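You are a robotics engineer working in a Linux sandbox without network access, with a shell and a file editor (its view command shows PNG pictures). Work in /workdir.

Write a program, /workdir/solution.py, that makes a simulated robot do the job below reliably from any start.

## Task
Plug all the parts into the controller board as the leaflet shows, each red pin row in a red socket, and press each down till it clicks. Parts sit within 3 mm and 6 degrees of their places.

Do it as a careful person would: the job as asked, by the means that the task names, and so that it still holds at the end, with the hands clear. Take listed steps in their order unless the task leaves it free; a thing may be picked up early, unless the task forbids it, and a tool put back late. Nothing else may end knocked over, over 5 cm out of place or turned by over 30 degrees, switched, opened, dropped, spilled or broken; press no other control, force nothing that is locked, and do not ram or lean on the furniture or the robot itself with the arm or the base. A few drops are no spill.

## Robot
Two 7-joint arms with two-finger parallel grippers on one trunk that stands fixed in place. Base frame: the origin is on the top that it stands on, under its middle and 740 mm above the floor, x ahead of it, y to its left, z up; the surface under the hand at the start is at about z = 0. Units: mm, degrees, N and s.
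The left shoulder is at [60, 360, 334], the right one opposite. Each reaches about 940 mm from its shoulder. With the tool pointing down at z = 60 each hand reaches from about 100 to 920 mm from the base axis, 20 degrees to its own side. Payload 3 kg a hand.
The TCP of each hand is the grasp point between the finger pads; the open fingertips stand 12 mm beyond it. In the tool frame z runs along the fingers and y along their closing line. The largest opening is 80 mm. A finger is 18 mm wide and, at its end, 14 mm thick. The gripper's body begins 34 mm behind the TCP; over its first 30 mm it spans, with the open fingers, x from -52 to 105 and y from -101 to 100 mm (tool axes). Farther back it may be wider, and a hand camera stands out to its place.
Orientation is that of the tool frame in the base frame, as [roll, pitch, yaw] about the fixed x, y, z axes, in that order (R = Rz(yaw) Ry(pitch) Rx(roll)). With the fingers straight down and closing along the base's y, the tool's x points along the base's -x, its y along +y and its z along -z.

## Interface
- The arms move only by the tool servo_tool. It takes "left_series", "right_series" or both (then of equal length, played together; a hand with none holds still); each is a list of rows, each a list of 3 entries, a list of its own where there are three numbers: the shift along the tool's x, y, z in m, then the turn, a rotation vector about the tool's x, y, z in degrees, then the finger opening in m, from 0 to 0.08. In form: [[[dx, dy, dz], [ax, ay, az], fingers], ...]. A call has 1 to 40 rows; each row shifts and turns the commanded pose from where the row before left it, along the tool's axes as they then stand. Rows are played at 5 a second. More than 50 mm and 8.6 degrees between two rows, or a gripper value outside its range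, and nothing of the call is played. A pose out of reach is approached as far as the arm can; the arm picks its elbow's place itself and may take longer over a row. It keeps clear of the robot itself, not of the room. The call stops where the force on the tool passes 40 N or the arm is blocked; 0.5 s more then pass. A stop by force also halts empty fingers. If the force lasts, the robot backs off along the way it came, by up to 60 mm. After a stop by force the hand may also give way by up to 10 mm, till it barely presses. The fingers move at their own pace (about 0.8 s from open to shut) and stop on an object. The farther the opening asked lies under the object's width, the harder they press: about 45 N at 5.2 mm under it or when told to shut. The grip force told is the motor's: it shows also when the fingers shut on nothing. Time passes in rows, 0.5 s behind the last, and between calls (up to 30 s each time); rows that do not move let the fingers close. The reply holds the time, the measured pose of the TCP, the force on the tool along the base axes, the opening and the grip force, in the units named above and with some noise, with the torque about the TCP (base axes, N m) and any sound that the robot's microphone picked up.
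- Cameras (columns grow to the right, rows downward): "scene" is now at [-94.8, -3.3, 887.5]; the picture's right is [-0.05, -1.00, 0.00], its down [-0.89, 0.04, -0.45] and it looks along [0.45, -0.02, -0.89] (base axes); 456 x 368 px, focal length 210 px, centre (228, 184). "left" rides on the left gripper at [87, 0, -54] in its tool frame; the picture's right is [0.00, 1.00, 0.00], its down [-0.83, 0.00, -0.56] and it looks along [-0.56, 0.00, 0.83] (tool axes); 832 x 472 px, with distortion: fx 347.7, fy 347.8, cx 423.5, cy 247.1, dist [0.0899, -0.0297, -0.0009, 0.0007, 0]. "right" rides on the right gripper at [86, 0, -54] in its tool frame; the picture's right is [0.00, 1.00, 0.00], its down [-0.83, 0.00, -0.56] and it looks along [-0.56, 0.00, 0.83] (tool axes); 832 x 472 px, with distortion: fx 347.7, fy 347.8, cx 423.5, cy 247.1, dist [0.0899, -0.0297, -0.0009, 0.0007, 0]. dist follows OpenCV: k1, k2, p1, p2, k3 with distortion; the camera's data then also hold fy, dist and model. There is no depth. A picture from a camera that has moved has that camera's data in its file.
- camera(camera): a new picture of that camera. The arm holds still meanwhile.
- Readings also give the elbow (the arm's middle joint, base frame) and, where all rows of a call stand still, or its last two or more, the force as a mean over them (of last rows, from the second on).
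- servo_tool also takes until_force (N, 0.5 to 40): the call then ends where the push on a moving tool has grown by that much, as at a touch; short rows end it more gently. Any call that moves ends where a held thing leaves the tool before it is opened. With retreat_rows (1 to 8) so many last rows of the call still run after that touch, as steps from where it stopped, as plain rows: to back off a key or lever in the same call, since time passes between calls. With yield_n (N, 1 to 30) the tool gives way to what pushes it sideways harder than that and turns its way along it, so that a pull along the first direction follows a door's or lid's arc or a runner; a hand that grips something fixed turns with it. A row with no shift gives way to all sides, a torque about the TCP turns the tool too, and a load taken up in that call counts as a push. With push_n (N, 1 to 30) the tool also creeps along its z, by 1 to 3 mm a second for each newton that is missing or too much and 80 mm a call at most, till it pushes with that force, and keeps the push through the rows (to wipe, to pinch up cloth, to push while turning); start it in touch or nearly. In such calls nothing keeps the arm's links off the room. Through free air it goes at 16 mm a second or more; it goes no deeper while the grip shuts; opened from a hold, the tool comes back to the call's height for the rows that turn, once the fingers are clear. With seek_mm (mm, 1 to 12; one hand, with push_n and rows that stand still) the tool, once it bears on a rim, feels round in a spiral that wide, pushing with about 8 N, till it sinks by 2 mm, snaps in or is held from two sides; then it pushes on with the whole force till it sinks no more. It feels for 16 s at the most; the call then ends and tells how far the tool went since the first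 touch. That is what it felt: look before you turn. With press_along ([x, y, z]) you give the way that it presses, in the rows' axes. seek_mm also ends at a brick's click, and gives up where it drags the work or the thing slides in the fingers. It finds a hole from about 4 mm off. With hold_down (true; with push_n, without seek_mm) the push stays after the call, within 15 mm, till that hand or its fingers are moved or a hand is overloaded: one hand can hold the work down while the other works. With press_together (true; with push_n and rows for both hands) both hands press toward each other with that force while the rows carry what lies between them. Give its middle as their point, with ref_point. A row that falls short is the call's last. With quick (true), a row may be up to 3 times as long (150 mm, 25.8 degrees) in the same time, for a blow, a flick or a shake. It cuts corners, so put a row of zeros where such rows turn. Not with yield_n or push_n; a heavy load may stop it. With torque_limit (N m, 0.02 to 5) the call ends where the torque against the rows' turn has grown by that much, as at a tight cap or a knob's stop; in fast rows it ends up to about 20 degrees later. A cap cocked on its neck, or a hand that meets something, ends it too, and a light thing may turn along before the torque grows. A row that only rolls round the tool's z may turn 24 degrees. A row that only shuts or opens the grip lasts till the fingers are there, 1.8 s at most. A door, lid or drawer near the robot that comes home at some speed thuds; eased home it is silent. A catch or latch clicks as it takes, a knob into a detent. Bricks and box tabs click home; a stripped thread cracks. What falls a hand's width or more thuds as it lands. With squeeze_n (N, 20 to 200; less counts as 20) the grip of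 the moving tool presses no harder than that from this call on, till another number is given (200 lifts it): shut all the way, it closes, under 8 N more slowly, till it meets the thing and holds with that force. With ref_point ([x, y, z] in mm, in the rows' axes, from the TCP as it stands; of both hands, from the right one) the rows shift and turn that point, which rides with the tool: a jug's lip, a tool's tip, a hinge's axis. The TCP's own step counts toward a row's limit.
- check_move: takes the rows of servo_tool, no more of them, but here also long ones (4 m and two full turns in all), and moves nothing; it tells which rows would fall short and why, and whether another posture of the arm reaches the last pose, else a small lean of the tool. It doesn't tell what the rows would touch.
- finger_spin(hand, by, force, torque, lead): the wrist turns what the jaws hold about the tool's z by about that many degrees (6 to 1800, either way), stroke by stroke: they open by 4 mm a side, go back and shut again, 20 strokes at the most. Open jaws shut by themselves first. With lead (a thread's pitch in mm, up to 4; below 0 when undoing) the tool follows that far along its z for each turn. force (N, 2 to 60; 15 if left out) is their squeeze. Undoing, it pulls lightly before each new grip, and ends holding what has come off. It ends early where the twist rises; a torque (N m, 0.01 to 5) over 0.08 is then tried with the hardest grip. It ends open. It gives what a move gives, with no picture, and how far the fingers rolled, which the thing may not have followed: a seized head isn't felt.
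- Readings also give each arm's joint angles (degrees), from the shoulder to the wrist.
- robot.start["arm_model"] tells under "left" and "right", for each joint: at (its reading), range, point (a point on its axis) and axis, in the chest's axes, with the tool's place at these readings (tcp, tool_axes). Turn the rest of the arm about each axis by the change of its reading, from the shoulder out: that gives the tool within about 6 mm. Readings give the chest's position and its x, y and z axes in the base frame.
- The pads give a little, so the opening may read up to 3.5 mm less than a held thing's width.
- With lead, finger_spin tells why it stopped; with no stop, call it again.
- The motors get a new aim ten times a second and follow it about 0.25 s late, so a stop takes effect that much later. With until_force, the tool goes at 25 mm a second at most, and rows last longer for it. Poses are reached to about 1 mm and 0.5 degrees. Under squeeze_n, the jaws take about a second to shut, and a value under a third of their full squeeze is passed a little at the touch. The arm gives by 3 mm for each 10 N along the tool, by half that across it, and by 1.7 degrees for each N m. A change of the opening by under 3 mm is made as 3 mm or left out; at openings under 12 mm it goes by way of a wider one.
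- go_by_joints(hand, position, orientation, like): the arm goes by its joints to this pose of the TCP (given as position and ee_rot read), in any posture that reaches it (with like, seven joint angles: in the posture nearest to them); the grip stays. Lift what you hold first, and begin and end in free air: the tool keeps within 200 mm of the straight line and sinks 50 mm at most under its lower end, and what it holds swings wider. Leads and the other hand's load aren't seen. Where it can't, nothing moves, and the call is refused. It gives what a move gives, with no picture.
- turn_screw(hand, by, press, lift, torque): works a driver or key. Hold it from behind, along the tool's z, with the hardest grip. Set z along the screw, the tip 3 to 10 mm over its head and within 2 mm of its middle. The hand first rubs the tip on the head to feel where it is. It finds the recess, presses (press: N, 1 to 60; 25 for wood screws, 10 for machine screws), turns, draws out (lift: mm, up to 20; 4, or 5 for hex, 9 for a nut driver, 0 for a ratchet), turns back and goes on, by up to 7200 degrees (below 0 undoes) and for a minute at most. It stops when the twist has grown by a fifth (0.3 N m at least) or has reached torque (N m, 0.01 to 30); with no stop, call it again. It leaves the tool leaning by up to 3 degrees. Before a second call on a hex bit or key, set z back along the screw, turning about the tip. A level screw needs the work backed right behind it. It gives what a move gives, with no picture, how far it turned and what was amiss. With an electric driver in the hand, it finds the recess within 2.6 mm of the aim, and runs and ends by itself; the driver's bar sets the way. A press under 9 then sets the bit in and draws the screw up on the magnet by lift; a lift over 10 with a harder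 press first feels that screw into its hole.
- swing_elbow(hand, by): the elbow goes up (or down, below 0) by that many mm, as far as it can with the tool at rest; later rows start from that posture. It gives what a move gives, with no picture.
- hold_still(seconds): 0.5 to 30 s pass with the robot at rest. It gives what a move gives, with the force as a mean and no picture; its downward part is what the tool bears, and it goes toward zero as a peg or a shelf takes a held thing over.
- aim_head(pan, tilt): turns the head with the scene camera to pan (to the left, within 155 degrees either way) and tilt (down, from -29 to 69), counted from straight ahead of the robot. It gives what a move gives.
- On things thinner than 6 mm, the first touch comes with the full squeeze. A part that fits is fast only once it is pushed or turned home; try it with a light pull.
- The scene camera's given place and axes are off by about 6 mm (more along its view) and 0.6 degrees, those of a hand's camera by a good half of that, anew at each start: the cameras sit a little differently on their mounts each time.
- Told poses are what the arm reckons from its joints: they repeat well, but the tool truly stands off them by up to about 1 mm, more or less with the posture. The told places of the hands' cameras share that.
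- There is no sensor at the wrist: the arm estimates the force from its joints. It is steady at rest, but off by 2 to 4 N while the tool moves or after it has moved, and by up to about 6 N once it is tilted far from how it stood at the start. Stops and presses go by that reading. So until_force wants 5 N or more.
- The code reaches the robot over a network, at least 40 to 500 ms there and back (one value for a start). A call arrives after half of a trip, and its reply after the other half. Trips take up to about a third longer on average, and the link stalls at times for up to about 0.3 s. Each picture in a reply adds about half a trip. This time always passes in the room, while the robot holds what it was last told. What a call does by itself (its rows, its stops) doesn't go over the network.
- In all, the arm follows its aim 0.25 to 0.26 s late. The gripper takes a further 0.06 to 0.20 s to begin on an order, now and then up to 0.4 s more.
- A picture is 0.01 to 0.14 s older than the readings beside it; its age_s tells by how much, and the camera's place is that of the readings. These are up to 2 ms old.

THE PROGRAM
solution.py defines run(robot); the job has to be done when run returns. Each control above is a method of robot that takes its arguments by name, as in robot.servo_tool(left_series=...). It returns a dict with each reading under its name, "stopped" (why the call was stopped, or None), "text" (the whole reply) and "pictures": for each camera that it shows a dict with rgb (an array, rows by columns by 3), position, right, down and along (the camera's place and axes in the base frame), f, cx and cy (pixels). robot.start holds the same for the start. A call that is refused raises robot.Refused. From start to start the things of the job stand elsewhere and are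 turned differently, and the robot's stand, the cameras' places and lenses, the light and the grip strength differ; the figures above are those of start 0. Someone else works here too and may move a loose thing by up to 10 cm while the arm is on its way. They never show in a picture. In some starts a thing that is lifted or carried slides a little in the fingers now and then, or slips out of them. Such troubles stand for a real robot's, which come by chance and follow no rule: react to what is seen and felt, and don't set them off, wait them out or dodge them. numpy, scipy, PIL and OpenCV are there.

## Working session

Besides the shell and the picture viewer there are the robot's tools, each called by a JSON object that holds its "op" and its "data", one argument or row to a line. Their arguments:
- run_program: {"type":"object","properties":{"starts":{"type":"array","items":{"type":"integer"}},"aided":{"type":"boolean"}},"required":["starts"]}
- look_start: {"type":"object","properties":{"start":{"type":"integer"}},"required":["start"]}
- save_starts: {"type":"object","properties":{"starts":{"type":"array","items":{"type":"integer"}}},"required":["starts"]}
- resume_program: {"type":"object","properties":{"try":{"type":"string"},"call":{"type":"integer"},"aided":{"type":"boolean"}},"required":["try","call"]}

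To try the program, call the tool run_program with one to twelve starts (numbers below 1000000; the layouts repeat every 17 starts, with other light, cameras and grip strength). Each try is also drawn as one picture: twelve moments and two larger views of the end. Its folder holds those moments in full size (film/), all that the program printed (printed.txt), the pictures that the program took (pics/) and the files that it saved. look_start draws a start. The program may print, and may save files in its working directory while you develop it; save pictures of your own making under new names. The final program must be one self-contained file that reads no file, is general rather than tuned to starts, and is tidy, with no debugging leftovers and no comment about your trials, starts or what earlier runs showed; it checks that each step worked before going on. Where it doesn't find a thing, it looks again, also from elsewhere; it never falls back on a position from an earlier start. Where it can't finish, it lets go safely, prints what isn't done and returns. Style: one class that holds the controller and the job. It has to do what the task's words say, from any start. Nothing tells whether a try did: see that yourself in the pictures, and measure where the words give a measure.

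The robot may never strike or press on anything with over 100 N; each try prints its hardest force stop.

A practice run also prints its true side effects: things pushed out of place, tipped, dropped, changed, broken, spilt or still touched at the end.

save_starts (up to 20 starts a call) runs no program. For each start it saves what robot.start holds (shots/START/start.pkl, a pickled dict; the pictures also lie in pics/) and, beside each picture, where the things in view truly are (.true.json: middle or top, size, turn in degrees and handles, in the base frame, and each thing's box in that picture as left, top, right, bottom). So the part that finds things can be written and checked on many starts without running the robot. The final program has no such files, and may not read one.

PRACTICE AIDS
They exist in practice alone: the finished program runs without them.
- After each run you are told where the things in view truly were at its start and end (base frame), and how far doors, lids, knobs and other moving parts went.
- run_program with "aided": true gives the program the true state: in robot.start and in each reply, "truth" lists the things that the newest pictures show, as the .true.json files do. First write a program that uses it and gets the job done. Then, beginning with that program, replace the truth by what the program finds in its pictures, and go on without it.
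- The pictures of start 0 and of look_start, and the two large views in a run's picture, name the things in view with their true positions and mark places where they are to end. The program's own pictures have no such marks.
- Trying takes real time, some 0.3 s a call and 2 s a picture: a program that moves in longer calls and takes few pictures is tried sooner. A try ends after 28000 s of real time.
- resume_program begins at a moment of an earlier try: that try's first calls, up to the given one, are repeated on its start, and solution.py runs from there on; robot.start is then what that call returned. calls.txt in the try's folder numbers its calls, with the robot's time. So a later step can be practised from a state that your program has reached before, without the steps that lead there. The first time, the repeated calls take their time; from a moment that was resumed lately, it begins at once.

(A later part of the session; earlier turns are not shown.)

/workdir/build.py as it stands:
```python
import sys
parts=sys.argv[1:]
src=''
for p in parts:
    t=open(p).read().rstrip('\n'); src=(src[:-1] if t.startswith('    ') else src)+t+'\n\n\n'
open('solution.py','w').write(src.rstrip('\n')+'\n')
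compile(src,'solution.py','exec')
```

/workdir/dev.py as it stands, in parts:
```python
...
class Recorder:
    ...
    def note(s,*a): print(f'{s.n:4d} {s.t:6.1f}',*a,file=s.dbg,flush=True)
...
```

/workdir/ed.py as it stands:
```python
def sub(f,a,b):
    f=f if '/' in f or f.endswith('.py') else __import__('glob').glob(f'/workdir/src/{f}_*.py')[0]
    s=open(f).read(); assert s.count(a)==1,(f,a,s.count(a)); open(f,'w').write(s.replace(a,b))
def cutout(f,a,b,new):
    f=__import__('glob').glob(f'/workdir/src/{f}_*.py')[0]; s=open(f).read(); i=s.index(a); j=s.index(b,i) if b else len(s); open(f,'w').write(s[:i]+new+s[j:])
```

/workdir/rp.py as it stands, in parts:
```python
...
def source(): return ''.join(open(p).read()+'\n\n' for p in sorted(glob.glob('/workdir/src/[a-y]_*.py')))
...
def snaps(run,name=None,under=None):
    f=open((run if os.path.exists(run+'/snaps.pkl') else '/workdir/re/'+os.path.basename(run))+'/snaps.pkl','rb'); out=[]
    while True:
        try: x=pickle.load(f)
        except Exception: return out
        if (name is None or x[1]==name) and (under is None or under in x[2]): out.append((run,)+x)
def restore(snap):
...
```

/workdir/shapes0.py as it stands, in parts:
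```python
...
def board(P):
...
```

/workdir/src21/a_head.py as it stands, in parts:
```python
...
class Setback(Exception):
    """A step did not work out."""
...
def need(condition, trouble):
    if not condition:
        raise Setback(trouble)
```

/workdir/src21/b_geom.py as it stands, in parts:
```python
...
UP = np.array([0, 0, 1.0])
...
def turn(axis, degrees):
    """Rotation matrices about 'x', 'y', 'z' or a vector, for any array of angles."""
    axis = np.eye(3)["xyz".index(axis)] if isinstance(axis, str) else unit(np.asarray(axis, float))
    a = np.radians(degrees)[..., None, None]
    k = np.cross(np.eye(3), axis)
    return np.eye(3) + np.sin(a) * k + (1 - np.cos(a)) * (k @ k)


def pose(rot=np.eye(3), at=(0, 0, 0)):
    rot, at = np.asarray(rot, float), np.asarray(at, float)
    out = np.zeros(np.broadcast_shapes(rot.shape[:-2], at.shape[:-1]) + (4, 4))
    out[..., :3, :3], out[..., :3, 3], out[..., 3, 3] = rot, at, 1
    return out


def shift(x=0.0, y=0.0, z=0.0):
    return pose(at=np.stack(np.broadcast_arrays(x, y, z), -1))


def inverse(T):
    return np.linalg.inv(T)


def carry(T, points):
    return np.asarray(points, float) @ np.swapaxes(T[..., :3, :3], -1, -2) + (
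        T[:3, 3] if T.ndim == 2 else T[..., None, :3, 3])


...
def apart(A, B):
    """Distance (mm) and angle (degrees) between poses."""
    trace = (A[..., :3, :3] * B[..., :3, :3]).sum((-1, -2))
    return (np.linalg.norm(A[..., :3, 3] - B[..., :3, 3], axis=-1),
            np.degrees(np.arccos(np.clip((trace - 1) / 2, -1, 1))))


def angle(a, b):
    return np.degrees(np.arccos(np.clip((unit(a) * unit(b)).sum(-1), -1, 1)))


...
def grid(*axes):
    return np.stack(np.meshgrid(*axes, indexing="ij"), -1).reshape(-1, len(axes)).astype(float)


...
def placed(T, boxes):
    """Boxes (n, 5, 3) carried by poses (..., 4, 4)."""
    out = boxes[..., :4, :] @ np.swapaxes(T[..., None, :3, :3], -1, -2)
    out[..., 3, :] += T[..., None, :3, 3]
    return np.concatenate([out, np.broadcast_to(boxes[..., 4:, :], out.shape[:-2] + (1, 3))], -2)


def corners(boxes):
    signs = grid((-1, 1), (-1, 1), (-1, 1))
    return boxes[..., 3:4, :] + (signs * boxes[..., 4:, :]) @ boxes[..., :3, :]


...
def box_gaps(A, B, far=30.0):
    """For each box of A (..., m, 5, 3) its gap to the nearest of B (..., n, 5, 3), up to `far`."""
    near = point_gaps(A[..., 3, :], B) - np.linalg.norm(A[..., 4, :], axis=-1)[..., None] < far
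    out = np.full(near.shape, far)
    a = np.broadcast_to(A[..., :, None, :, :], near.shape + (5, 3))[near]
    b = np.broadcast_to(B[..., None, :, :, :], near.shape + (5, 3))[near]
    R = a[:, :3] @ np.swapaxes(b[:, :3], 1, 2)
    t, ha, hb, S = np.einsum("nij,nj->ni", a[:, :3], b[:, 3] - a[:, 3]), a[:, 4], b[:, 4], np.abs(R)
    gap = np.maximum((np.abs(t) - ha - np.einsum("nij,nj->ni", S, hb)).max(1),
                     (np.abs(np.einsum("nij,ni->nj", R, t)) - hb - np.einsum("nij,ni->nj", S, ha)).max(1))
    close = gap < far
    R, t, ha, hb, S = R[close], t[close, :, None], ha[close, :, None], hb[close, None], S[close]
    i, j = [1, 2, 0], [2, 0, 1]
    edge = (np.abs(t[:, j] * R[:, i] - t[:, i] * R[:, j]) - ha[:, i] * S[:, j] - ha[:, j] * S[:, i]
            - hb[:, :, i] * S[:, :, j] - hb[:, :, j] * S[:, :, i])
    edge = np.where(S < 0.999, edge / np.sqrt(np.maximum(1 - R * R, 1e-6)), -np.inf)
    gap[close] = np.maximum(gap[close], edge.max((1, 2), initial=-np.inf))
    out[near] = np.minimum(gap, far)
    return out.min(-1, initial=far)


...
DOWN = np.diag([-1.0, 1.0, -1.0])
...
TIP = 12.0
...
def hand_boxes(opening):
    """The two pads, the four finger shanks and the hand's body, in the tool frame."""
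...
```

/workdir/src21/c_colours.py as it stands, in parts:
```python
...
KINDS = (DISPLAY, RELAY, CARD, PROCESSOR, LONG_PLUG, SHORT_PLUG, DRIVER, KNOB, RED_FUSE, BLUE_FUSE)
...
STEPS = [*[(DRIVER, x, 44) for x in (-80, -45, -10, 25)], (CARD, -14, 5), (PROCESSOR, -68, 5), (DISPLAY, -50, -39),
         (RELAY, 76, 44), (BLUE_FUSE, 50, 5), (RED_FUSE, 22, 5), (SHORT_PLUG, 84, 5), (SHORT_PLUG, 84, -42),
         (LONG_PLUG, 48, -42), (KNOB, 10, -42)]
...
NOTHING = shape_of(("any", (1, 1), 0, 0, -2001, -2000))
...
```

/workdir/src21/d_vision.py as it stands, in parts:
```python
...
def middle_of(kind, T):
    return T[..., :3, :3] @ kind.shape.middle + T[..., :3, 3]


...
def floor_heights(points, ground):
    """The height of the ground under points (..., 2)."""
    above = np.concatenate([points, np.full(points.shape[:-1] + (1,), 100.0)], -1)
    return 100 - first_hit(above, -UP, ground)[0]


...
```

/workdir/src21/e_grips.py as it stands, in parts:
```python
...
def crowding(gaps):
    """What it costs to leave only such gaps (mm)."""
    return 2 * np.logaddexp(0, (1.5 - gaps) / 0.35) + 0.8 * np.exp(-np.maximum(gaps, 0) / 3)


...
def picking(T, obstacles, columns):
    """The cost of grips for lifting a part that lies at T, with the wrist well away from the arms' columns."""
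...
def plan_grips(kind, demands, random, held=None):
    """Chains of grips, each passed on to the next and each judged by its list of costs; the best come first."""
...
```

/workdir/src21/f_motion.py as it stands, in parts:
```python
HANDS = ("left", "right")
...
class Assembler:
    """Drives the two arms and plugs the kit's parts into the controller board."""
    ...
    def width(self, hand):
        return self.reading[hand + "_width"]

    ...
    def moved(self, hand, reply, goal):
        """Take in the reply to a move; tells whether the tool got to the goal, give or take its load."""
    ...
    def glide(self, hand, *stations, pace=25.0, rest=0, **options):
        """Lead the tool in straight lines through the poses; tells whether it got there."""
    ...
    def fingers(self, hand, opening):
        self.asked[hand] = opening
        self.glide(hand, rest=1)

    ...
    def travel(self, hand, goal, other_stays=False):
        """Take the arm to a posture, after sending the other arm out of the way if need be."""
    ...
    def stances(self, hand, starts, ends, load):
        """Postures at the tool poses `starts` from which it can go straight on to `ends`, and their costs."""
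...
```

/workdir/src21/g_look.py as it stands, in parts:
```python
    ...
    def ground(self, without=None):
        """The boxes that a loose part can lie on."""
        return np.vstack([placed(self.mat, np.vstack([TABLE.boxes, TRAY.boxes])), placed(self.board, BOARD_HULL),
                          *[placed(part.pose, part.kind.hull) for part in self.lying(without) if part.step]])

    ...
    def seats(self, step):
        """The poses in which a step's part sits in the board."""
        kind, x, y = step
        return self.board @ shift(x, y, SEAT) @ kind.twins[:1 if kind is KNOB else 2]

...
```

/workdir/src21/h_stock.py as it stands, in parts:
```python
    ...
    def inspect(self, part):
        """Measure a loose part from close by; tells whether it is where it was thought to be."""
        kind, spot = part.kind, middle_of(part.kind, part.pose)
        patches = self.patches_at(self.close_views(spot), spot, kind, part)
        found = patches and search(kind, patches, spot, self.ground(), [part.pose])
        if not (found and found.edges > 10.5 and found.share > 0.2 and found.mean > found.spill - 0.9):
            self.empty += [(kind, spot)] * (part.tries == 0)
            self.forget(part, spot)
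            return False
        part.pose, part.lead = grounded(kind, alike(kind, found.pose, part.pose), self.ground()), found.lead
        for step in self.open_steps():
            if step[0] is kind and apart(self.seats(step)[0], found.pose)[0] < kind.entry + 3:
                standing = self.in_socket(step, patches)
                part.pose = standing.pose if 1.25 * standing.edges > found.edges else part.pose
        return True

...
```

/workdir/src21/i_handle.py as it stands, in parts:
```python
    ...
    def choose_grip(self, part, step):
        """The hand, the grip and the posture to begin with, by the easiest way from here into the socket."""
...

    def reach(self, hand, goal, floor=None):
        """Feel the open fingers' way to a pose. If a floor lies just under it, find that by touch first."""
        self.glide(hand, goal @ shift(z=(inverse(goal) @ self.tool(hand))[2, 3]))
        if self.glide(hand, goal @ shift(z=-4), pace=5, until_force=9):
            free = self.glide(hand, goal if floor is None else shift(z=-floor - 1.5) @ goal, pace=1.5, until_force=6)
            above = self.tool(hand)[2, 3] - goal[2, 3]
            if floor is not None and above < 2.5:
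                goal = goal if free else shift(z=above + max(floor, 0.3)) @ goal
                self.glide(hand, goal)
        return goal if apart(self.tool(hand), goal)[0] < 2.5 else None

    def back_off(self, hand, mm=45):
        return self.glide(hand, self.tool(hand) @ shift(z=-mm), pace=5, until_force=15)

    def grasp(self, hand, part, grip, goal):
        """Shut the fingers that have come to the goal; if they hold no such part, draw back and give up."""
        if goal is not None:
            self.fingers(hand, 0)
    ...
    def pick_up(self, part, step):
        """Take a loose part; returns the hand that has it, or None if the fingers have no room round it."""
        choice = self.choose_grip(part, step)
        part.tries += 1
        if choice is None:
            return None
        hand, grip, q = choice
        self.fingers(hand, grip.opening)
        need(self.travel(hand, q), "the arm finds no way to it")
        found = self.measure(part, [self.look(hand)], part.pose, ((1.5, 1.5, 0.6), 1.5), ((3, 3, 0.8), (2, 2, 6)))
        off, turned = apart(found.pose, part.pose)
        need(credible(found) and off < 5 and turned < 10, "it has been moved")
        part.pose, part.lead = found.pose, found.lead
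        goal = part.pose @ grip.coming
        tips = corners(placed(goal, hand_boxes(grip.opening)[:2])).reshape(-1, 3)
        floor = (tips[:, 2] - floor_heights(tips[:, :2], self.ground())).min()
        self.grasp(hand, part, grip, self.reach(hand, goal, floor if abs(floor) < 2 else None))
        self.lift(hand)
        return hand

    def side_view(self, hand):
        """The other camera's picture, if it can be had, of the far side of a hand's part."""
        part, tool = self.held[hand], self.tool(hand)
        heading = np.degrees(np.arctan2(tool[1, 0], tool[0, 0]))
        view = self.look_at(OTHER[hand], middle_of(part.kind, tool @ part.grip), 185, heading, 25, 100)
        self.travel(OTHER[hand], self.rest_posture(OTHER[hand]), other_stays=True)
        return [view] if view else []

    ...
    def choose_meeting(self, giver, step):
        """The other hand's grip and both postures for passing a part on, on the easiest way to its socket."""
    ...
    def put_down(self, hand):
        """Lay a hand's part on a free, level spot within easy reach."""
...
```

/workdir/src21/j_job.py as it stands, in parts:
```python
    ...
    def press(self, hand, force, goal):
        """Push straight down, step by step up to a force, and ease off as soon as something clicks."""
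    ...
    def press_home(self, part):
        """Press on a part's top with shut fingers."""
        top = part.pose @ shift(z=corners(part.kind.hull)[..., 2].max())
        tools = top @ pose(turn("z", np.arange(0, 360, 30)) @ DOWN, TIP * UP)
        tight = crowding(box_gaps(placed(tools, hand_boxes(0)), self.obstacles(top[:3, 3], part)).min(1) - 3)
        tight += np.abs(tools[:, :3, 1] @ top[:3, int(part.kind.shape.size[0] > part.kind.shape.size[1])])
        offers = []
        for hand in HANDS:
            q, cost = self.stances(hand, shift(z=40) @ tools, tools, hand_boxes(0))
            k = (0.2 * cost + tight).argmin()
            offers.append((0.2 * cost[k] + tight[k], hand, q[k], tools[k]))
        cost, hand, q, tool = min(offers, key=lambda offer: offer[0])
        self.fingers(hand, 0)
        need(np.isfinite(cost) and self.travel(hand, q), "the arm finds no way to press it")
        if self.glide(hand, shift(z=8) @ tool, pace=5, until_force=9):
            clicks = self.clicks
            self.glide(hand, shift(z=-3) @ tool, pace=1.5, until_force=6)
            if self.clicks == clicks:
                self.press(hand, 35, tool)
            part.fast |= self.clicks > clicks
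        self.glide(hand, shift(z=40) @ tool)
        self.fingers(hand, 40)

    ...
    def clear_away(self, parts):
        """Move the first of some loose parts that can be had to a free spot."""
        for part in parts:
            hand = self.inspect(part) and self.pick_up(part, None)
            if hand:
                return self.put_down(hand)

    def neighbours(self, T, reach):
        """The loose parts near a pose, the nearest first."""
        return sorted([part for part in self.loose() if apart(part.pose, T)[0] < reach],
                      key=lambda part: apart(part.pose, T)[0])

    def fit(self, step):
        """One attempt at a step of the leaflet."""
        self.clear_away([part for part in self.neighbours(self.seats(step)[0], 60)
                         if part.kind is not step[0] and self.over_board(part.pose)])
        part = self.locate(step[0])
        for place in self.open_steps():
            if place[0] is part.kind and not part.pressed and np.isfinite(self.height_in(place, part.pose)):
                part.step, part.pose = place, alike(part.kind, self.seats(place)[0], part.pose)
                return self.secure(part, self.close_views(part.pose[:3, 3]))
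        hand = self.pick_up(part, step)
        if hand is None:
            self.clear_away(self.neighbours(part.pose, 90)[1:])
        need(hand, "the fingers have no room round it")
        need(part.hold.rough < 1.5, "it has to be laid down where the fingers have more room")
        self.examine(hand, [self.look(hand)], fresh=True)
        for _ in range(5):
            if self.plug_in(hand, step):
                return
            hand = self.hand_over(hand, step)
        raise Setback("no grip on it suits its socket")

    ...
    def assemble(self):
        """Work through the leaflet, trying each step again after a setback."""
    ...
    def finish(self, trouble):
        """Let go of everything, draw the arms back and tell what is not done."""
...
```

```bash
cd /workdir && cat > /tmp/ed1.py <<'E'
import sys; sys.path.insert(0,'/workdir')
from ed import *
cutout('i','    def reach(self','    def back_off','''    def reach(self, hand, goal, floor=None):
        """Feel the open fingers' way to a pose, dodging what they meet. A floor just under it is found by touch."""
        for dodge in (shift(), shift(y=1.3), shift(y=-1.3), shift(x=1.3), shift(x=-1.3)):
            aim = goal @ dodge
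            self.glide(hand, aim @ shift(z=(inverse(aim) @ self.tool(hand))[2, 3] - 2))
            if not self.glide(hand, aim @ shift(z=-4), pace=5, until_force=9):
                continue
            free = self.glide(hand, aim if floor is None else shift(z=-floor - 1.5) @ aim, pace=1, until_force=6)
            above = self.tool(hand)[2, 3] - aim[2, 3]
            if floor is not None and above < 2.5:
                aim = aim if free else shift(z=above + max(floor, 0.3)) @ aim
                self.glide(hand, aim)
            if apart(self.tool(hand), aim)[0] < 2.5:
                return aim @ inverse(dodge)
        return None

''')
sub('i','''        choice = self.choose_grip(part, step)
        part.tries += 1
''','''        hemmed_in = part.tries % 3 == 2 and self.way_out(part).any()
        choice = None if hemmed_in else self.choose_grip(part, step)
        part.tries += 1
''')
sub('i','''    def side_view(self, hand):''','''    def way_out(self, part):
        """The level shift that takes a part on the board or in a corner to where it has the most room."""
        hull, spot = placed(part.pose, part.kind.hull), middle_of(part.kind, part.pose)
        obstacles, low = self.obstacles(spot, part), corners(hull)[..., 2].min()
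        walls = np.vstack([NOTHING.boxes, obstacles[corners(obstacles)[..., 2].max(1) > low + 2.5]])
        ways = np.arange(0, 33, 2)[:, None, None] * turn("z", np.arange(0, 360, 15))[..., 0]
        room = box_gaps(placed(pose(np.eye(3), ways), hull), walls, 12).min(-1)
        room[floor_heights(spot[:2] + ways[..., :2], self.ground()) < low - 2] = -99
        worth = np.where(np.minimum.accumulate(room) > -1.5, room, -99) - np.linalg.norm(ways, axis=-1) / 12
        return ways.reshape(-1, 3)[worth.argmax()]

    def touch(self, tools, costs):
        """Bring a shut hand down toward the cheapest of the poses until it touches; returns the hand and the pose."""
        offers = []
        for hand in HANDS:
            q, cost = self.stances(hand, shift(z=40) @ tools, tools, hand_boxes(0))
            k = (0.2 * cost + costs).argmin()
            offers.append((0.2 * cost[k] + costs[k], hand, q[k], tools[k]))
        cost, hand, q, tool = min(offers, key=lambda offer: offer[0])
        self.fingers(hand, 0)
        need(np.isfinite(cost) and self.travel(hand, q), "the arm finds no way to touch it")
        if self.glide(hand, shift(z=8) @ tool, pace=5, until_force=9):
            self.glide(hand, shift(z=-3) @ tool, pace=1.5, until_force=6)
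        return hand, tool

    def drag(self, part):
        """Slide a part out of a tight place under an edge of the shut fingers."""
        way, spot = self.way_out(part), middle_of(part.kind, part.pose)
        need(way.any(), "the fingers have no room round it")
        spot[2] = floor_heights(spot[None, :2], placed(part.pose, part.kind.hull))[0]
        heading, lean, offset = grid(range(0, 360, 15), (-30, -15, 15, 30), (-10, 0, 10)).T
        tools = pose(turn("z", heading) @ DOWN @ turn("y", lean), spot) @ shift(9 * np.sign(lean), offset, -TIP)
        boxes = placed(pose(np.eye(3), np.linspace(0, way, 4))[:, None] @ tools, hand_boxes(0))
        costs = crowding(box_gaps(boxes, self.obstacles(spot, part), 7).min((0, 2))) + np.abs(offset) / 20
        hand, _ = self.touch(tools[np.argsort(costs)[:60]], np.sort(costs)[:60])
        start = shift(z=-1.5) @ self.tool(hand)
        self.glide(hand, start, shift(*way) @ start, pace=2, until_force=14)
        part.pose = shift(*(self.tool(hand) - start)[:2, 3]) @ part.pose
        self.glide(hand, shift(z=45) @ self.tool(hand))
        self.fingers(hand, 40)

    def side_view(self, hand):''')
cutout('j','''        offers = []
        for hand in HANDS:
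            q, cost = self.stances(hand, shift(z=40) @ tools''','''        self.glide(hand, shift(z=40) @ tool)
        self.fingers(hand, 40)''','''        clicks = self.clicks
        hand, tool = self.touch(tools, tight)
        if self.clicks == clicks and self.tool(hand)[2, 3] < tool[2, 3] + 8:
            self.press(hand, 35, tool)
        part.fast |= self.clicks > clicks
''')
sub('j','''        """Move the first of some loose parts that can be had to a free spot."""
        for part in parts:
            hand = self.inspect(part) and self.pick_up(part, None)
            if hand:
                return self.put_down(hand)
''','''        """Move the first of some loose parts that can be had to a free spot; tells whether one was moved."""
        for part in parts:
            hand = self.inspect(part) and self.pick_up(part, None)
            if hand:
                self.put_down(hand)
                return True
        return False
''')
sub('j','''        if hand is None:
            self.clear_away(self.neighbours(part.pose, 90)[1:])
''','''        if hand is None and not self.clear_away(self.neighbours(part.pose, 70)[1:]):
            self.drag(part)
''')
sub('h','''        if not (found and found.edges > 10.5 and found.share > 0.2 and found.mean > found.spill - 0.9):
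''','''        plain = found and found.share > 0.2 and found.edges > (5 if found.share > 0.3 else 10.5)
        if not (plain and found.mean > found.spill - 0.9):
''')
E
python3 /tmp/ed1.py; sed -n 1,60p src/b_geom.py | grep -A6 "def shift\|def pose"; sed -n 130,223p src/f_motion.py
```

```text
def pose(rot=np.eye(3), at=(0, 0, 0)):
    rot, at = np.asarray(rot, float), np.asarray(at, float)
    out = np.zeros(np.broadcast_shapes(rot.shape[:-2], at.shape[:-1]) + (4, 4))
    out[..., :3, :3], out[..., :3, 3], out[..., 3, 3] = rot, at, 1
    return out


def shift(x=0.0, y=0.0, z=0.0):
    return pose(at=np.stack(np.broadcast_arrays(x, y, z), -1))


def inverse(T):
    return np.linalg.inv(T)

            free = self.room(hand, q[tried], load, scenery, other) >= gap
            best[index[tried[free]]], least[index[tried[free]]] = q[tried[free]], cost[tried[free]]
            last = np.zeros((len(tools), 7))
            last[index[tried]] = q[tried]
            cost[np.isfinite(least[index]) | (np.abs(q - last[index]).max(-1) < 15)] = np.inf
        return best, least

    def route(self, hand, goal):
        """Postures to pass on the way to the goal, so that each swing between them is clear."""
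        arm, load, scenery = self.arms[hand], self.load(hand), self.scenery()
        start, other = self.joints(hand), self.joints(OTHER[hand])

        def clear(a, b):
            share = np.linspace(0, 1, int(np.abs(b - a).max() / 2) + 4)[:, None]
            q = a + share * (b - a)
            at = arm_shape(arm, q)[0][:, :3, 3]
            if (np.linalg.norm(at - at[0] - share * (at[-1] - at[0]), axis=1).max() > 170
                    or at[:, 2].min() < min(at[0, 2], at[-1, 2]) - 40):
                return False
            gaps = self.room(hand, q, load, scenery, other)
            ends = np.linalg.norm(at - at[[0, -1], None], axis=-1) * 0.15 + gaps[[0, -1], None] - 2
            return (gaps >= np.minimum(ends.min(0), 14)).all()

        if clear(start, goal):
            return [goal]
        nodes = [start, goal]
        for end in (start, goal):
            T = arm_shape(arm, end[None])[0][0]
            for away in (shift(z=60) @ T, shift(z=150) @ T, shift(-40, 0, 260) @ T, T @ shift(z=-70),
                         shift(0, 120 * SIDE[hand], 80) @ T):
                path = follow(arm, end, away)
                nodes += [] if path is None else [path[-1]]
            nodes.append(np.r_[self.rest_posture(hand)[:6], end[6]])
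        nodes.append((start + goal) / 2)
        blocked, passed = set(), set()
        for attempt in range(3):
            q = np.array(nodes)
            free = self.room(hand, q, load, scenery, other) > 5
            free[:2] = True
            times = np.abs(q[:, None] - q).max(-1) / 45 + 1.2
            while True:
                graph = times * (free[:, None] & free)
                for a, b in blocked:
                    graph[a, b] = graph[b, a] = 0
                before = dijkstra(graph, indices=0, return_predecessors=True)[1]
                if before[1] < 0 or len(blocked) > 120 * (attempt + 1):
                    break
                chain = [1]
                while chain[0]:
                    chain.insert(0, before[chain[0]])
                for leg in zip(chain, chain[1:]):
                    if leg not in passed:
                        (passed if clear(*q[list(leg)]) else blocked).add(leg)
                        if leg in blocked:
                            break
                else:
                    return list(q[chain[1:]])
            share = self.random.random((25, 1))
            extra = start + share * (goal - start) + self.random.normal(0, 25, (25, 7)) - [0, 20, 0, 0, 0, 0, 0]
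            nodes += list(np.clip(extra, arm.range[:, 0] + 12, arm.range[:, 1] - 12))
        return None

    def rest_posture(self, hand):
        """Drawn up and back over the arm's own side, with the wrist's roll left as it is."""
        walls = NOTHING.boxes if self.mat is None else placed(self.mat, FENCES[2:])
        outward = np.clip((point_gaps(self.arms[hand].shoulder[None], walls).min() - 165) / 6, 0, 12)
        return np.array([-outward, -45, 0, 125, 0, 85, self.joints(hand)[6].clip(-170, 90)])

    def travel(self, hand, goal, other_stays=False):
        """Take the arm to a posture, after sending the other arm out of the way if need be."""
        other = OTHER[hand]
        if np.abs(goal - self.joints(hand)).max() < 0.3:
            return True
        for attempt in range(int(other_stays), 3):
            fits = attempt or self.spacing(hand, goal[None], self.load(hand), self.joints(other))[0] > 40
            way = self.route(hand, goal) if fits else None
            if way is not None and all(self.swing(hand, q) for q in way):
                return True
            if attempt == 0:
                self.travel(other, self.rest_posture(other), other_stays=True)
            elif attempt == 1 and self.tool(hand)[2, 3] < 200:
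                self.glide(hand, shift(z=70) @ self.aim[hand], pace=5, until_force=12)
        return False

    def stances(self, hand, starts, ends, load):
        """Postures at the tool poses `starts` from which it can go straight on to `ends`, and their costs."""
        arm, scenery = self.arms[hand], self.scenery()
        q, cost = self.postures(hand, starts, load, scenery, 4)
        for k in np.nonzero(np.isfinite(cost))[0]:
            path = follow(arm, q[k], ends[k])
            free = path is not None and self.room(hand, path[-1:], PALM[-1:], scenery)[0] > 3
            cost[k] = cost[k] + awkwardness(arm, path[-1]) if free else np.inf
        return q, cost
```

```bash
cd /workdir && export OMP_NUM_THREADS=1; cat > t66.py <<'E'
# way_out / drag choice at snapshots of choose_grip
from rp import *
import time
exec(source())
np.set_printoptions(suppress=True,precision=1)
class Stop(Exception): pass
for a_ in sys.argv[1:]:
    S,n=a_.split(':')
    x=[x for x in snaps('runs/'+S,'choose_grip') if x[1]==int(n)][0]
    s,a,k=restore(x); part=a[0]; t0=time.time(); way=s.way_out(part); B=inverse(s.board)
    def touch(tools,costs):
        print('  costs',costs[[0,5,20,59]],'best z',(B@tools[0])[:3,2].round(2),'y',(B@tools[0])[:3,1].round(2),round(time.time()-t0,1)); raise Stop
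    s.touch=touch
    print(S,n,'at',carry(B,middle_of(part.kind,part.pose)),'way',B[:3,:3]@way)
    try: s.drag(part)
    except Stop: pass
    except Setback as e: print(e)
    part.pose=shift(*way)@part.pose
    columns = np.array([arm.shoulder[:2] for arm in s.arms.values()])
    ch=plan_grips(part.kind,[[picking(part.pose, s.obstacles(part.pose[:3, 3], part), columns)]],s.random)
    print('  after',[(round(c.cost,1),round(float(c.grips[0].rough),1)) for c in ch[:3]])
E
python3 t66.py 021_start71:794 021_start72:555 021_start72:608 021_start74:645 021_start75:606 021_start71:343 2>&1 | cut -c1-200
```

```text
021_start71 794 at [64.4  4.2 26. ] way [  0.  -24.    0.1]
  costs [ 3.9  9.4 15.1 21.3] best z [ 0.5 -0.  -0.9] y [ 0. -1.  0.] 0.2
  after [(np.float64(3.3), 2.5), (np.float64(3.4), 2.5)]
021_start72 555 at [63.9  5.9 26. ] way [  0. -26.   0.]
  costs [ 3.9  9.4 15.1 21.3] best z [ 0.5 -0.  -0.9] y [ 0. -1.  0.] 0.2
  after [(np.float64(3.2), 2.5), (np.float64(3.2), 2.5)]
021_start72 608 at [62.9  6.5 28.7] way [0. 0. 0.]
the fingers have no room round it
  after []
021_start74 645 at [35.7 15.4 26. ] way [13.8 24.3 -0. ]
  costs [15.6 26.5 27.  37.9] best z [-0.3 -0.  -1. ] y [ 0. -1.  0.] 0.2
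  after [(np.float64(10.4), 0.2), (np.float64(10.5), 0.3)]
021_start75 606 at [64.7  2.1 26. ] way [  5.2 -19.3  -0. ]
  costs [ 9.4 15.1 15.6 26.5] best z [ 0.5  0.  -0.9] y [ 0. -1. -0.] 0.2
  after [(np.float64(3.1), 2.5), (np.float64(3.6), 2.5)]
021_start71 343 at [12.2  9.4 33.9] way [ -0.  -30.    0.1]
  costs [0.3 0.8 0.8 0.8] best z [-0.5 -0.1 -0.9] y [-0.3  1.  -0. ] 0.2
  after [(np.float64(1.6), 0.0), (np.float64(1.6), 0.0), (np.float64(1.7), 0.0)]
```

```bash
cd /workdir && export OMP_NUM_THREADS=1; cat > /tmp/ed1.py <<'E'
import sys; sys.path.insert(0,'/workdir')
from ed import *
cutout('i','    def way_out(self','    def touch(','''    def way_out(self, part):
        """The level shift by which a part can slide to where it is farthest from tall things."""
        hull, spot = placed(part.pose, part.kind.hull), middle_of(part.kind, part.pose)
        walls, low = self.obstacles(spot, part), corners(hull)[..., 2].min()
        heights = (corners(walls)[..., 2].max(1) - low).clip(0, 30)
        ways = np.arange(0, 41, 2)[:, None, None] * turn("z", np.arange(0, 360, 15))[..., 0]
        gaps = box_gaps(walls, placed(shift(*ways.T).swapaxes(0, 1), hull), 50)
        blocked = ((gaps < -1.5) & (heights > 2.5)).any(-1)
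        blocked |= floor_heights(spot[:2] + ways[..., :2], self.ground()) < low - 5
        cost = np.exp(-gaps / 6) @ heights + np.linalg.norm(ways, axis=-1) / 10 + 1000 * blocked.cumsum(0)
        return ways.reshape(-1, 3)[cost.argmin()]

''')
sub('i','placed(shift(*ways.T).swapaxes(0, 1), hull)','placed(pose(at=ways), hull)')
sub('i','pose(np.eye(3), np.linspace(0, way, 4))','pose(at=np.linspace(0, way, 4))')
sub('i','grid(range(0, 360, 15), (-30, -15, 15, 30), (-10, 0, 10)).T','grid(range(0, 360, 15), (-35, -20, 20, 35), (-10, 0, 10)).T')
E
python3 /tmp/ed1.py; python3 t66.py 021_start71:794 021_start72:555 021_start72:608 021_start74:645 021_start75:606 021_start71:343 2>&1 | cut -c1-200
```

```text
021_start71 794 at [64.4  4.2 26. ] way [  0.  -22.    0.1]
  costs [ 0.8  9.4  9.9 21.3] best z [ 0.6 -0.  -0.8] y [ 0. -1.  0.] 0.3
  after [(np.float64(3.5), 2.5), (np.float64(4.2), 2.5)]
021_start72 555 at [63.9  5.9 26. ] way [  0. -26.   0.]
  costs [ 3.9  9.4 15.1 26.5] best z [ 0.6  0.1 -0.8] y [ 0.3 -1.   0. ] 0.3
  after [(np.float64(3.2), 2.5), (np.float64(3.2), 2.5)]
021_start72 608 at [62.9  6.5 28.7] way [  6.7 -25.1   0. ]
  costs [ 0.3  0.8  9.4 15.1] best z [ 0.6  0.1 -0.8] y [ 0.3 -1.   0. ] 0.2
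  after [(np.float64(2.0), 2.5), (np.float64(2.0), 2.5)]
021_start74 645 at [35.7 15.4 26. ] way [  0.3 -36.    0. ]
  costs [ 3.9  9.4 15.1 26.5] best z [ 0.6  0.  -0.8] y [ 0. -1.  0.] 0.3
  after [(np.float64(3.3), 2.5), (np.float64(3.8), 2.5)]
021_start75 606 at [64.7  2.1 26. ] way [  0.1 -26.   -0. ]
  costs [ 9.4 15.6 21.3 27. ] best z [ 0.3  0.1 -0.9] y [-0.3  1.   0. ] 0.3
  after [(np.float64(3.4), 2.5), (np.float64(3.4), 2.5)]
021_start71 343 at [12.2  9.4 33.9] way [ -0. -10.   0.]
  costs [0.1 0.2 0.3 0.8] best z [-0.6 -0.  -0.8] y [ 0.  1. -0.] 0.3
  after [(np.float64(1.5), 0.0), (np.float64(1.5), 0.0), (np.float64(1.5), 0.0)]
```

```bash
cd /workdir && export OMP_NUM_THREADS=1; cat > /tmp/ed1.py <<'E'
import sys; sys.path.insert(0,'/workdir')
from ed import *
cutout('i','        heading, lean, offset =','        start = shift(z=-1.5)','''        heading, lean, along, across = grid(range(0, 360, 15), (-35, -20, 20, 35), (-10, 0, 10), (-3, 0, 3)).T
        tools = pose(self.board[:3, :3] @ turn("z", heading), spot) @ pose(DOWN @ turn("y", lean), shift(across)[:, :3, 3])
        tools = tools @ shift(9 * np.sign(lean), along, -TIP)
        boxes = placed(pose(at=np.linspace(0, way, 4))[:, None] @ tools, hand_boxes(0))
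        costs = crowding(box_gaps(boxes, self.obstacles(spot, part), 7).min((0, 2))) + np.hypot(along / 20, across / 4)
        hand, _ = self.touch(tools[np.argsort(costs)[:60]], np.sort(costs)[:60])
''')
sub('i','''        tools = pose(self.board[:3, :3] @ turn("z", heading), spot) @ pose(DOWN @ turn("y", lean), shift(across)[:, :3, 3])
        tools = tools @ shift(9 * np.sign(lean), along, -TIP)
''','''        tools = (pose(self.board[:3, :3] @ turn("z", heading), spot) @ shift(across)
                 @ pose(DOWN @ turn("y", lean)) @ shift(9 * np.sign(lean), along, -TIP))
''')
E
python3 /tmp/ed1.py; python3 t66.py 021_start71:794 021_start72:555 021_start74:645 021_start75:606 2>&1 | grep costs| cut -c1-200
cat > e10.py <<'E'
# practice of the drag: only a few steps; fuses and a plug are let fall between the sockets
LIMIT=1500
class Dev(Assembler):
    def fit(s,step):
        if s.reading['time']>LIMIT or time.process_time()>600: raise TimeoutError('dev limit')
        s.robot.note('FIT',STEPS.index(step),step[0].name)
        s.robot.count[step]=s.robot.count.get(step,0)+1
        return Assembler.fit(s,step)
    def open_steps(s): return [x for x in Assembler.open_steps(s) if s.robot.count.get(x,0)<8 and STEPS.index(x) in (3,7,8,9,10)]
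    def push_in(s,hand,step,twin,goal,leeway):
        R=s.robot
        if R.plan.get(step):
            R.plan[step]=0; B=s.board[:3,:3]
            d={8:(R.rnd.choice([-11,11]),R.rnd.uniform(0,8),14),9:(R.rnd.choice([11,39]),R.rnd.uniform(0,8),20),10:(R.rnd.uniform(-8,0),8,22)}[STEPS.index(step)]
            s.glide(hand,shift(z=45)@shift(*B@[d[0],d[1],0])@goal,shift(*B@d)@goal,pace=5,until_force=9); R.note('DROPTEST',step[0].name,s.tool(hand)[:3,3].round())
            s.fingers(hand,min(80,s.width(hand)+10)); s.glide(hand,rest=3); s.glide(hand,shift(z=50)@s.aim[hand]); s.fingers(hand,0)
            raise Setback('dev drop')
        return Assembler.push_in(s,hand,step,twin,goal,leeway)
def run(robot):
    R=Recorder(robot); R.count={}; R.rnd=np.random.default_rng(int(robot.start['pictures']['left']['rgb'].astype(int).sum())); R.plan={x:1 for x in STEPS[8:11]}; s=Dev(R)
    try: s.finish(s.assemble())
    except Exception: traceback.print_exc(file=R.dbg); R.dbg.flush(); print(traceback.format_exc()[-100:])
    print(round(s.reading['time']),s.clicks,round(time.process_time()),[STEPS.index(x) for x in Assembler.open_steps(s)],list(R.count.values()))
E
sed -n 36,100p dev.py | cut -c1-220 | grep -v "^QUIET"; cat smoke.py
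```

```text
  costs [ 0.8  4.6  9.4 15.1] best z [ 0.6 -0.  -0.8] y [-0. -1. -0.] 0.8
  costs [ 3.9  4.6  9.9 15.8] best z [ 0.6 -0.  -0.8] y [-0. -1.  0.] 0.8
  costs [ 3.9  4.6 10.1 15.8] best z [ 0.6  0.1 -0.8] y [ 0.3 -1.  -0. ] 0.8
  costs [ 9.4 15.1 15.8 21.3] best z [ 0.3  0.1 -0.9] y [-0.3  1.   0. ] 0.7
        return '{'+' '.join(f'{k}={brief(x)}' for k,x in d.items() if k not in('patches','boxes','coming','touch','level'))+'}'
    if isinstance(v,(list,tuple)): return '['+' '.join(brief(x) for x in v[:6])+']'
    if isinstance(v,(float,np.floating)): return f'{v:.2f}'
    return str(v)
def desc(g): return f"[{'xyz'[np.abs(g.tool[:3,1]).argmax()]}{g.width:.0f}/{g.opening:.0f} a{angle(g.tool[:3,2],-UP):.0f} tip{np.round(carry(g.tool,(0,0,TIP)),0).astype(int).tolist()} sk{apart(g.tool,g.coming)[1]:.0f} c{
def off(s,h):
    p=s.held[h]; T=s.tool(h)@(p.grip if p else shift(z=TIP)); d=[(inverse(s.seats(x)[0])@T)[:3,3] for x in STEPS]; return min(d,key=np.linalg.norm)
def traced(name,f):
    def g(s,*a,**k):
        R=s.robot; t=time.process_time(); R.depth=R.__dict__.get('depth',0)+1
        if name in SNAP and not s.robot.__dict__.get('nosnap') and R.__dict__.get('snap',True):
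            fh=io.BytesIO(); sv=Saver(fh); sv.lens=s.lens; sv.dump(({k_:(v if k_!='reading' else {**v,'pictures':{}}) for k_,v in vars(s).items() if k_ not in('robot','lens','views')},{h:s.lens[h].light for h in HANDS},a
            with open('snaps.pkl','ab') as out: pickle.dump((R.n,name,list(R.stack),fh.getvalue()),out)
        R.stack.append(name); B0=s.board
        if name in('press','seek','push_in'): p0=off(s,a[0]); c0=s.clicks
        try: r=f(s,*a,**k)
        except Setback as e: R.note(' '*R.depth+name,'SETBACK',e); raise
        finally: R.depth-=1; R.stack.pop()
        if name=='measure':
            d=inverse(a[2])@r.pose; R.note(' '*R.depth+'measure',len(a[1]),'d',np.round(a[2][:3,:3]@d[:3,3],1).tolist(),'%.1f deg e%.1f sh%.2f m%.1f sp%.1f seen%.2f lead%.0f'%(apart(d,np.eye(4))[1],r.edges,r.share,r.mean
        elif name=='sight_sockets': R.note(' '*R.depth+'board',np.round(carry(s.board@inverse(B0),a[1])-a[1],1).tolist(),'sh%.2f'%edge_match(SOCKETS,s.board_patches(*a),s.board)[1])
        elif name=='track_board':
            if R.stack[-1]!='sight_sockets' or a[2]>3: R.note(' '*R.depth+'track',a[2],np.round(carry(r@inverse(B0),a[1])-a[1],1).tolist())
        elif name in('choose_grip','choose_meeting') and r:
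            g=r[1] if name=='choose_grip' else r[0]; R.note(' '*R.depth+name,brief(a[0]),r[0] if name=='choose_grip' else '',desc(g),f'({time.process_time()-t:.0f})')
        elif name=='inspect': R.note(' '*R.depth+name,brief(a[0]),brief(a[0].pose),'lead%.0f'%a[0].lead,r,f'({time.process_time()-t:.0f})')
        elif name=='grasp': R.note(' '*R.depth+name,a[0],'w',s.width(a[0]),s.reading[a[0]+'_grasp_force'],'F',s.reading[a[0]+'_force'],'short',np.round((inverse(s.tool(a[0]))@a[3])[:3,3],1).tolist())
        elif name=='reach': R.note(' '*R.depth+name,brief(a[2]) if len(a)>2 else '','dz %.1f'%(r-a[1])[2,3] if r is not None else 'FAIL '+str(np.round((inverse(a[1])@s.tool(a[0]))[:3,3],1)))
        elif name in('press','seek','push_in'): R.note(' '*R.depth+name,a[1] if name!='push_in' else r,'click' if s.clicks>c0 else '','from',np.round(p0,1).tolist(),'to',np.round(off(s,a[0]),1).tolist(),'F',s.reading[a[0
        elif name not in QUIET|{'fit','examine','line_up','let_go','pick_up','locate','secure','plug_in','pull_free','lift','clear_away','empty_hands'} or (name in('travel','look_at') and not r): R.note(' '*R.depth+name,
        return r
    return g
SNAP={'fit','track_board','measure','sight_sockets','choose_grip','choose_meeting','inspect','plug_in','examine','stands','take_stock','travel','put_down'}
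_look=Assembler.look
def _numbered(s,h):
    v=_look(s,h); v.n=s.robot.n; return v
Assembler.look=_numbered
for _n,_f in list(vars(Assembler).items()):
    if callable(_f) and not _n.startswith('_') and _n not in QUIET-{'travel','look_at'}: setattr(Assembler,_n,traced(_n,_f))
# runs the built solution.py (as the runner loads it) on the mock; argv: layout, sim-time limit
import sys,os,runpy
from rp import *
exec(source()); exec(open('mock.py').read())
S=int(sys.argv[1]); s,V,truth=cached(S); P=pickle.load(open(f'cache/{S}_parts.pkl','rb')); KN={k.name:k for k in KINDS}
D=pickle.load(open(f'cache/{S}.pkl','rb')); st=Replay(D['run']).start; s.board=s.mat=upright(shift(z=-s.mat[2,3])@s.mat)
m=Mock(st,s.mat,s.leaflet,[(KN[n],grounded(KN[n],T,s.ground())) for n,T in P['parts']],seed=S)
G=runpy.run_path('solution.py'); os.makedirs(f'mock/{S}',exist_ok=True); os.chdir(f'mock/{S}'); os.system('rm -f snap_*')
G['run'].__globals__.update(G)
if len(sys.argv)>2: G['run'].__globals__['LIMIT']=float(sys.argv[2])
G['run'](m); print(S,m.log)
```

```bash
cd /workdir && export OMP_NUM_THREADS=1; python3 - <<'E'
import re
t=open('t66.py').read()
t=t.replace("raise Stop\n    s.touch","ob=s.obstacles(part.pose[:3,3],part)\n        for j in (0,5,20):\n            G=np.array([box_gaps(placed(pose(at=np.linspace(0,way,4))@tools[j],hand_boxes(0)),b[None]) for b in ob]); o,w,h=np.unravel_index(G.argmin(),G.shape); print('    ',round(G.min(),2),'box',h,'way',w,carry(B,ob[o,3]),2*ob[o,4],carry(B@tools[j],[0,0,12]))\n        raise Stop\n    s.touch").replace("1)); ob=","1)); ob=")
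open('/tmp/t66b.py','w').write("import sys; sys.path.insert(0,'/workdir')\n"+t)
E
python3 /tmp/t66b.py 021_start72:555 021_start75:606 2>&1 | cut -c1-200
```

```text
021_start72 555 at [63.9  5.9 26. ] way [  0. -26.   0.]
  costs [ 3.9  4.6  9.9 15.8] best z [ 0.6 -0.  -0.8] y [-0. -1.  0.] 0.7
     1.77 box 0 way 3 [ 48.  -42.   27.8] [34.6 12.2  8.3] [71.3  5.9 33.4]
     1.1 box 1 way 0 [84.   5.  27.8] [19.4 12.2  8.3] [69.4  5.9 31.3]
     -0.53 box 0 way 3 [ 84.  -42.   27.8] [19.4 12.2  8.3] [73.6 -1.9 33.4]
  after [(np.float64(3.2), 2.5), (np.float64(3.2), 2.5)]
021_start75 606 at [64.7  2.1 26. ] way [  0.1 -26.   -0. ]
  costs [ 9.4 15.1 15.8 21.3] best z [ 0.3  0.1 -0.9] y [-0.3  1.   0. ] 0.7
     -0.57 box 1 way 0 [84.   5.  27.7] [19.4 12.2  8.3] [72.9  4.3 31.3]
     -1.97 box 0 way 3 [ 48.  -42.   27.8] [34.6 12.2  8.3] [72.1  2.1 33.4]
     -1.6 box 1 way 0 [84.   5.  27.7] [19.4 12.2  8.3] [75.8  5.1 31.3]
  after [(np.float64(3.4), 2.5), (np.float64(3.4), 2.5)]
```

```bash
cd /workdir && export OMP_NUM_THREADS=1; grep -n "box_gaps(" src/*.py | grep -E ", [0-9]+\)" | cut -c1-140; cat > t67.py <<'E'
# choose_grip / choose_meeting with the gap fix (argv1: knee or 0 for the old truncation)
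from rp import *
import time
knee=float(sys.argv[1]); src=source()
if knee: src=src.replace("np.full(near.shape, far)","np.full(near.shape, far, float)").replace("(1.5 - gaps) / 0.35",f"({knee} - gaps) / 0.35")
exec(src)
np.set_printoptions(suppress=True,precision=1)
def desc(g): return f"[{'xyz'[np.abs(g.tool[:3,1]).argmax()]}{g.width:.0f}/{g.opening:.0f} a{angle(g.tool[:3,2],-UP):.0f} tip{np.round(carry(g.tool,(0,0,TIP)),1).tolist()} sk{apart(g.tool,g.coming)[1]:.0f} c{g.cost:.1f}]"
S='020_start63'
for x in snaps('runs/'+S,'choose_grip')[2:]:
    s,a,k=restore(x); part=a[0]; part.kind=next(k for k in KINDS if k.name==part.kind.name); t0=time.time(); r=s.choose_grip(*a)
    if r is None: print(x[1],'None'); continue
    g=r[1]; print(x[1],part.kind.name[:7],r[0][0],desc(g),'gap %.1f'%box_gaps(placed(shift(z=2)@part.pose@g.coming,g.boxes),s.obstacles(part.pose[:3,3],part),9.).min(),round(time.time()-t0),flush=True)
for x in snaps('runs/'+S,'choose_meeting'):
    s,a,k=restore(x); part=s.held[a[0]]; g=s.choose_meeting(*a)[0]
    print('M',x[1],part.kind.name[:7],desc(g),'pass %.1f'%box_gaps(placed(g.tool,g.boxes),placed(part.hold.tool,part.hold.boxes),9.).min(),'seat %.1f'%max(box_gaps(placed(shift(z=1.4)@seat@g.tool,g.boxes),s.obstacles(seat[:3,3],part),9.).min() for seat in s.seats(a[1])),flush=True)
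E
(python3 t67.py 0 > /tmp/o0.txt 2>&1 &) ; python3 t67.py 1.6 > /tmp/o1.txt 2>&1; sleep 20; paste -d'\n' /tmp/o0.txt /tmp/o1.txt | cut -c1-110
```

```text
src/e_grips.py:59:                  + crowding(box_gaps(placed(grips.tool, grips.boxes[:, 8:10]), wider, 6).min(1))
src/e_grips.py:60:                  + crowding(box_gaps(placed(grips.coming, np.delete(grips.boxes, np.s_[8:12], 1)),
src/e_grips.py:77:    cost[hopeful] += crowding(box_gaps(boxes, obstacles, 7).min(-1))
src/e_grips.py:109:    return crowding(box_gaps(placed(first.tool, first.boxes), placed(second.tool, second.boxes), 8).min(-1) - 0.8)
src/f_motion.py:104:        return np.minimum(links - 12, box_gaps(boxes, other_boxes, 50).min(-1))
src/i_handle.py:130:        gaps = box_gaps(walls, placed(pose(at=ways), hull), 50)
src/i_handle.py:159:        costs = crowding(box_gaps(boxes, self.obstacles(spot, part), 7).min((0, 2))) + np.hypot(along / 20, across / 4)
188 stepper r [x9/19 a1 tip[0.0, -0.8, 9.4] sk0 c0.7] gap 9.0 1
188 stepper r [x9/20 a0 tip[0.0, 0.3, 9.7] sk0 c0.7] gap 9.0 2
240 stepper l [y12/22 a0 tip[1.2, 0.0, 9.4] sk0 c0.8] gap 9.0 1
240 stepper l [y12/22 a0 tip[1.9, 0.0, 9.4] sk0 c0.8] gap 9.0 2
302 stepper r [x9/19 a7 tip[0.0, -0.3, 10.5] sk0 c0.7] gap 6.7 2
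302 stepper r [x9/19 a7 tip[0.0, -1.4, 10.8] sk0 c0.7] gap 6.8 2
345 card re r [x26/36 a1 tip[0.0, 1.2, 1.9] sk0 c1.0] gap 3.6 1
345 card re r [x26/38 a0 tip[0.0, -0.3, 1.6] sk0 c0.9] gap 3.4 1
394 process r [z13/34 a90 tip[12.5, 3.9, 0.8] sk22 c5.0] gap 2.3 15
394 process r [z13/31 a90 tip[11.6, 3.9, 0.8] sk22 c5.0] gap 2.3 9
424 process r [x44/57 a108 tip[0.0, 1.5, 3.5] sk0 c1.1] gap 6.2 8
424 process r [x44/56 a108 tip[0.0, 3.1, 4.8] sk0 c0.9] gap 4.8 8
488 display r [x65/74 a2 tip[0.0, 1.0, 8.6] sk0 c1.0] gap 9.0 1
488 display r [x65/73 a4 tip[0.0, -2.0, 8.8] sk0 c1.1] gap 9.0 1
538 relay r [y26/38 a1 tip[-0.1, 0.0, 9.7] sk0 c0.5] gap 9.0 3
538 relay r [y26/38 a0 tip[-0.2, 0.0, 10.1] sk0 c0.5] gap 9.0 3
578 blue fu l [y18/31 a0 tip[4.2, 0.0, 2.7] sk0 c0.8] gap 4.6 3
578 blue fu l [y18/31 a0 tip[-1.6, 0.0, 2.5] sk0 c0.8] gap 4.4 3
621 red fus l [y18/27 a114 tip[1.5, 0.0, 17.3] sk0 c2.4] gap 2.0 17
621 red fus r [y18/29 a93 tip[-0.7, 0.0, -2.3] sk3 c2.8] gap 1.9 17
700 short t l [x15/28 a74 tip[0.0, 0.1, -5.4] sk0 c1.1] gap 6.1 13
700 short t l [x15/27 a75 tip[0.0, 0.0, -5.1] sk0 c1.0] gap 6.2 12
760 short t l [y13/23 a0 tip[0.2, 0.0, 5.6] sk0 c0.6] gap 7.4 2
760 short t l [y13/25 a0 tip[0.3, 0.0, 5.5] sk0 c0.6] gap 7.4 2
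804 long te l [y13/25 a2 tip[-0.0, 0.0, 5.8] sk0 c0.5] gap 7.7 3
804 long te l [y13/25 a0 tip[0.3, 0.0, 5.1] sk0 c0.5] gap 7.2 3
847 knob l [y19/30 a0 tip[-0.2, 0.0, 5.2] sk0 c0.5] gap 7.1 2
847 knob l [y19/29 a1 tip[-0.2, 0.0, 5.0] sk0 c0.5] gap 7.0 2
M 59 stepper [x9/22 a3 tip[0.0, 1.5, 12.8] sk0 c0.8] pass 4.0 seat 9.0
M 59 stepper [x9/21 a4 tip[0.0, 1.3, 12.7] sk0 c0.8] pass 3.9 seat 9.0
M 135 stepper [x9/19 a4 tip[0.0, -2.6, 11.8] sk0 c0.8] pass 4.0 seat 6.8
M 135 stepper [x9/20 a4 tip[0.0, 2.4, 11.4] sk0 c0.7] pass 4.1 seat 6.6
M 439 process [y18/24 a0 tip[-1.0, 0.0, 0.7] sk0 c1.3] pass 7.5 seat 2.1
M 439 process [y18/25 a0 tip[-1.1, 0.0, 1.1] sk0 c1.0] pass 7.8 seat 2.3
M 637 red fus [y18/31 a155 tip[5.1, 0.0, 1.4] sk0 c1.7] pass 3.1 seat -127.0
M 637 red fus [y18/31 a154 tip[5.7, 0.0, 0.7] sk0 c1.9] pass 3.5 seat -126.4
M 654 red fus [y18/29 a4 tip[-3.9, 0.0, 8.5] sk0 c1.4] pass 3.0 seat 4.4
M 654 red fus [y18/28 a4 tip[-2.8, 0.0, 8.9] sk0 c1.6] pass 3.5 seat 4.8
M 714 short t [x15/25 a10 tip[0.0, -0.5, 9.8] sk0 c0.8] pass 4.0 seat 4.5
M 714 short t [x15/25 a4 tip[0.0, -2.2, 9.0] sk0 c0.8] pass 3.8 seat 4.9
```

```bash
cd /workdir && export OMP_NUM_THREADS=1; cat > /tmp/ed1.py <<'E'
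import sys; sys.path.insert(0,'/workdir')
from ed import *
sub('b',"np.full(near.shape, far)","np.full(near.shape, far, float)")
sub('e',"(1.5 - gaps) / 0.35","(1.6 - gaps) / 0.35")
E
python3 /tmp/ed1.py; sed -i "s/^QUIET={/QUIET={'touch',/; s/^SNAP={/SNAP={'drag',/" dev.py; python3 t66.py 021_start71:794 021_start72:555 021_start74:645 021_start75:606 2>&1 | cut -c1-200; python3 build.py src/[a-y]_*.py dev.py e10.py; timeout 400 python3 smoke.py 20 500 2>&1 | tail -5 | cut -c1-300; tail -3 mock/20/dbg.txt | cut -c1-200
```

```text
021_start71 794 at [64.4  4.2 26. ] way [  0.  -22.    0.1]
  costs [ 0.4  3.6  9.1 16.5] best z [ 0.6 -0.  -0.8] y [-0. -1. -0.] 0.7
  after [(np.float64(3.3), 2.5), (np.float64(3.3), 2.5)]
021_start72 555 at [63.9  5.9 26. ] way [  0. -26.   0.]
  costs [ 1.4  4.6 10.9 18.5] best z [ 0.6 -0.  -0.8] y [-0. -1.  0.] 0.5
  after [(np.float64(3.2), 2.5), (np.float64(3.3), 2.5)]
021_start74 645 at [35.7 15.4 26. ] way [  0.1 -18.    0. ]
  costs [ 0.8  1.5  4.6 12.3] best z [ 0.6 -0.  -0.8] y [-0. -1. -0.] 0.6
  after [(np.float64(3.5), 0.0), (np.float64(3.7), 0.0), (np.float64(4.7), 0.0)]
021_start75 606 at [64.7  2.1 26. ] way [  0.1 -26.   -0. ]
  costs [11.3 17.7 20.3 24.4] best z [ 0.6 -0.  -0.8] y [-0. -1. -0.] 0.6
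  after [(np.float64(3.2), 2.5), (np.float64(3.2), 2.5)]
                                            ^^^^^^^^^^^^^^^^^^^^^^^^^^^^^^^
TimeoutError: dev limit

572 4 231 [0, 1, 2, 4, 5, 6, 10, 11, 12, 13] [1, 1, 2, 2, 1]
20 [('snap', 'stepper driver', np.float64(0.1), 0, 87), ('snap', 'relay', np.float64(0.3), 180, 164), ('DROP', 'blue fuse', 15, np.float64(215.9530668236671)), ('snap', 'blue fuse', np.float64(0.7), 0, 275), ('DROP', 'red fuse', 13, np.float64(355.24533013589036)), ('snap', 'red fuse', np.float64(1.
    if s.reading['time']>LIMIT or time.process_time()>600: raise TimeoutError('dev limit')
                                                           ^^^^^^^^^^^^^^^^^^^^^^^^^^^^^^^
TimeoutError: dev limit
```

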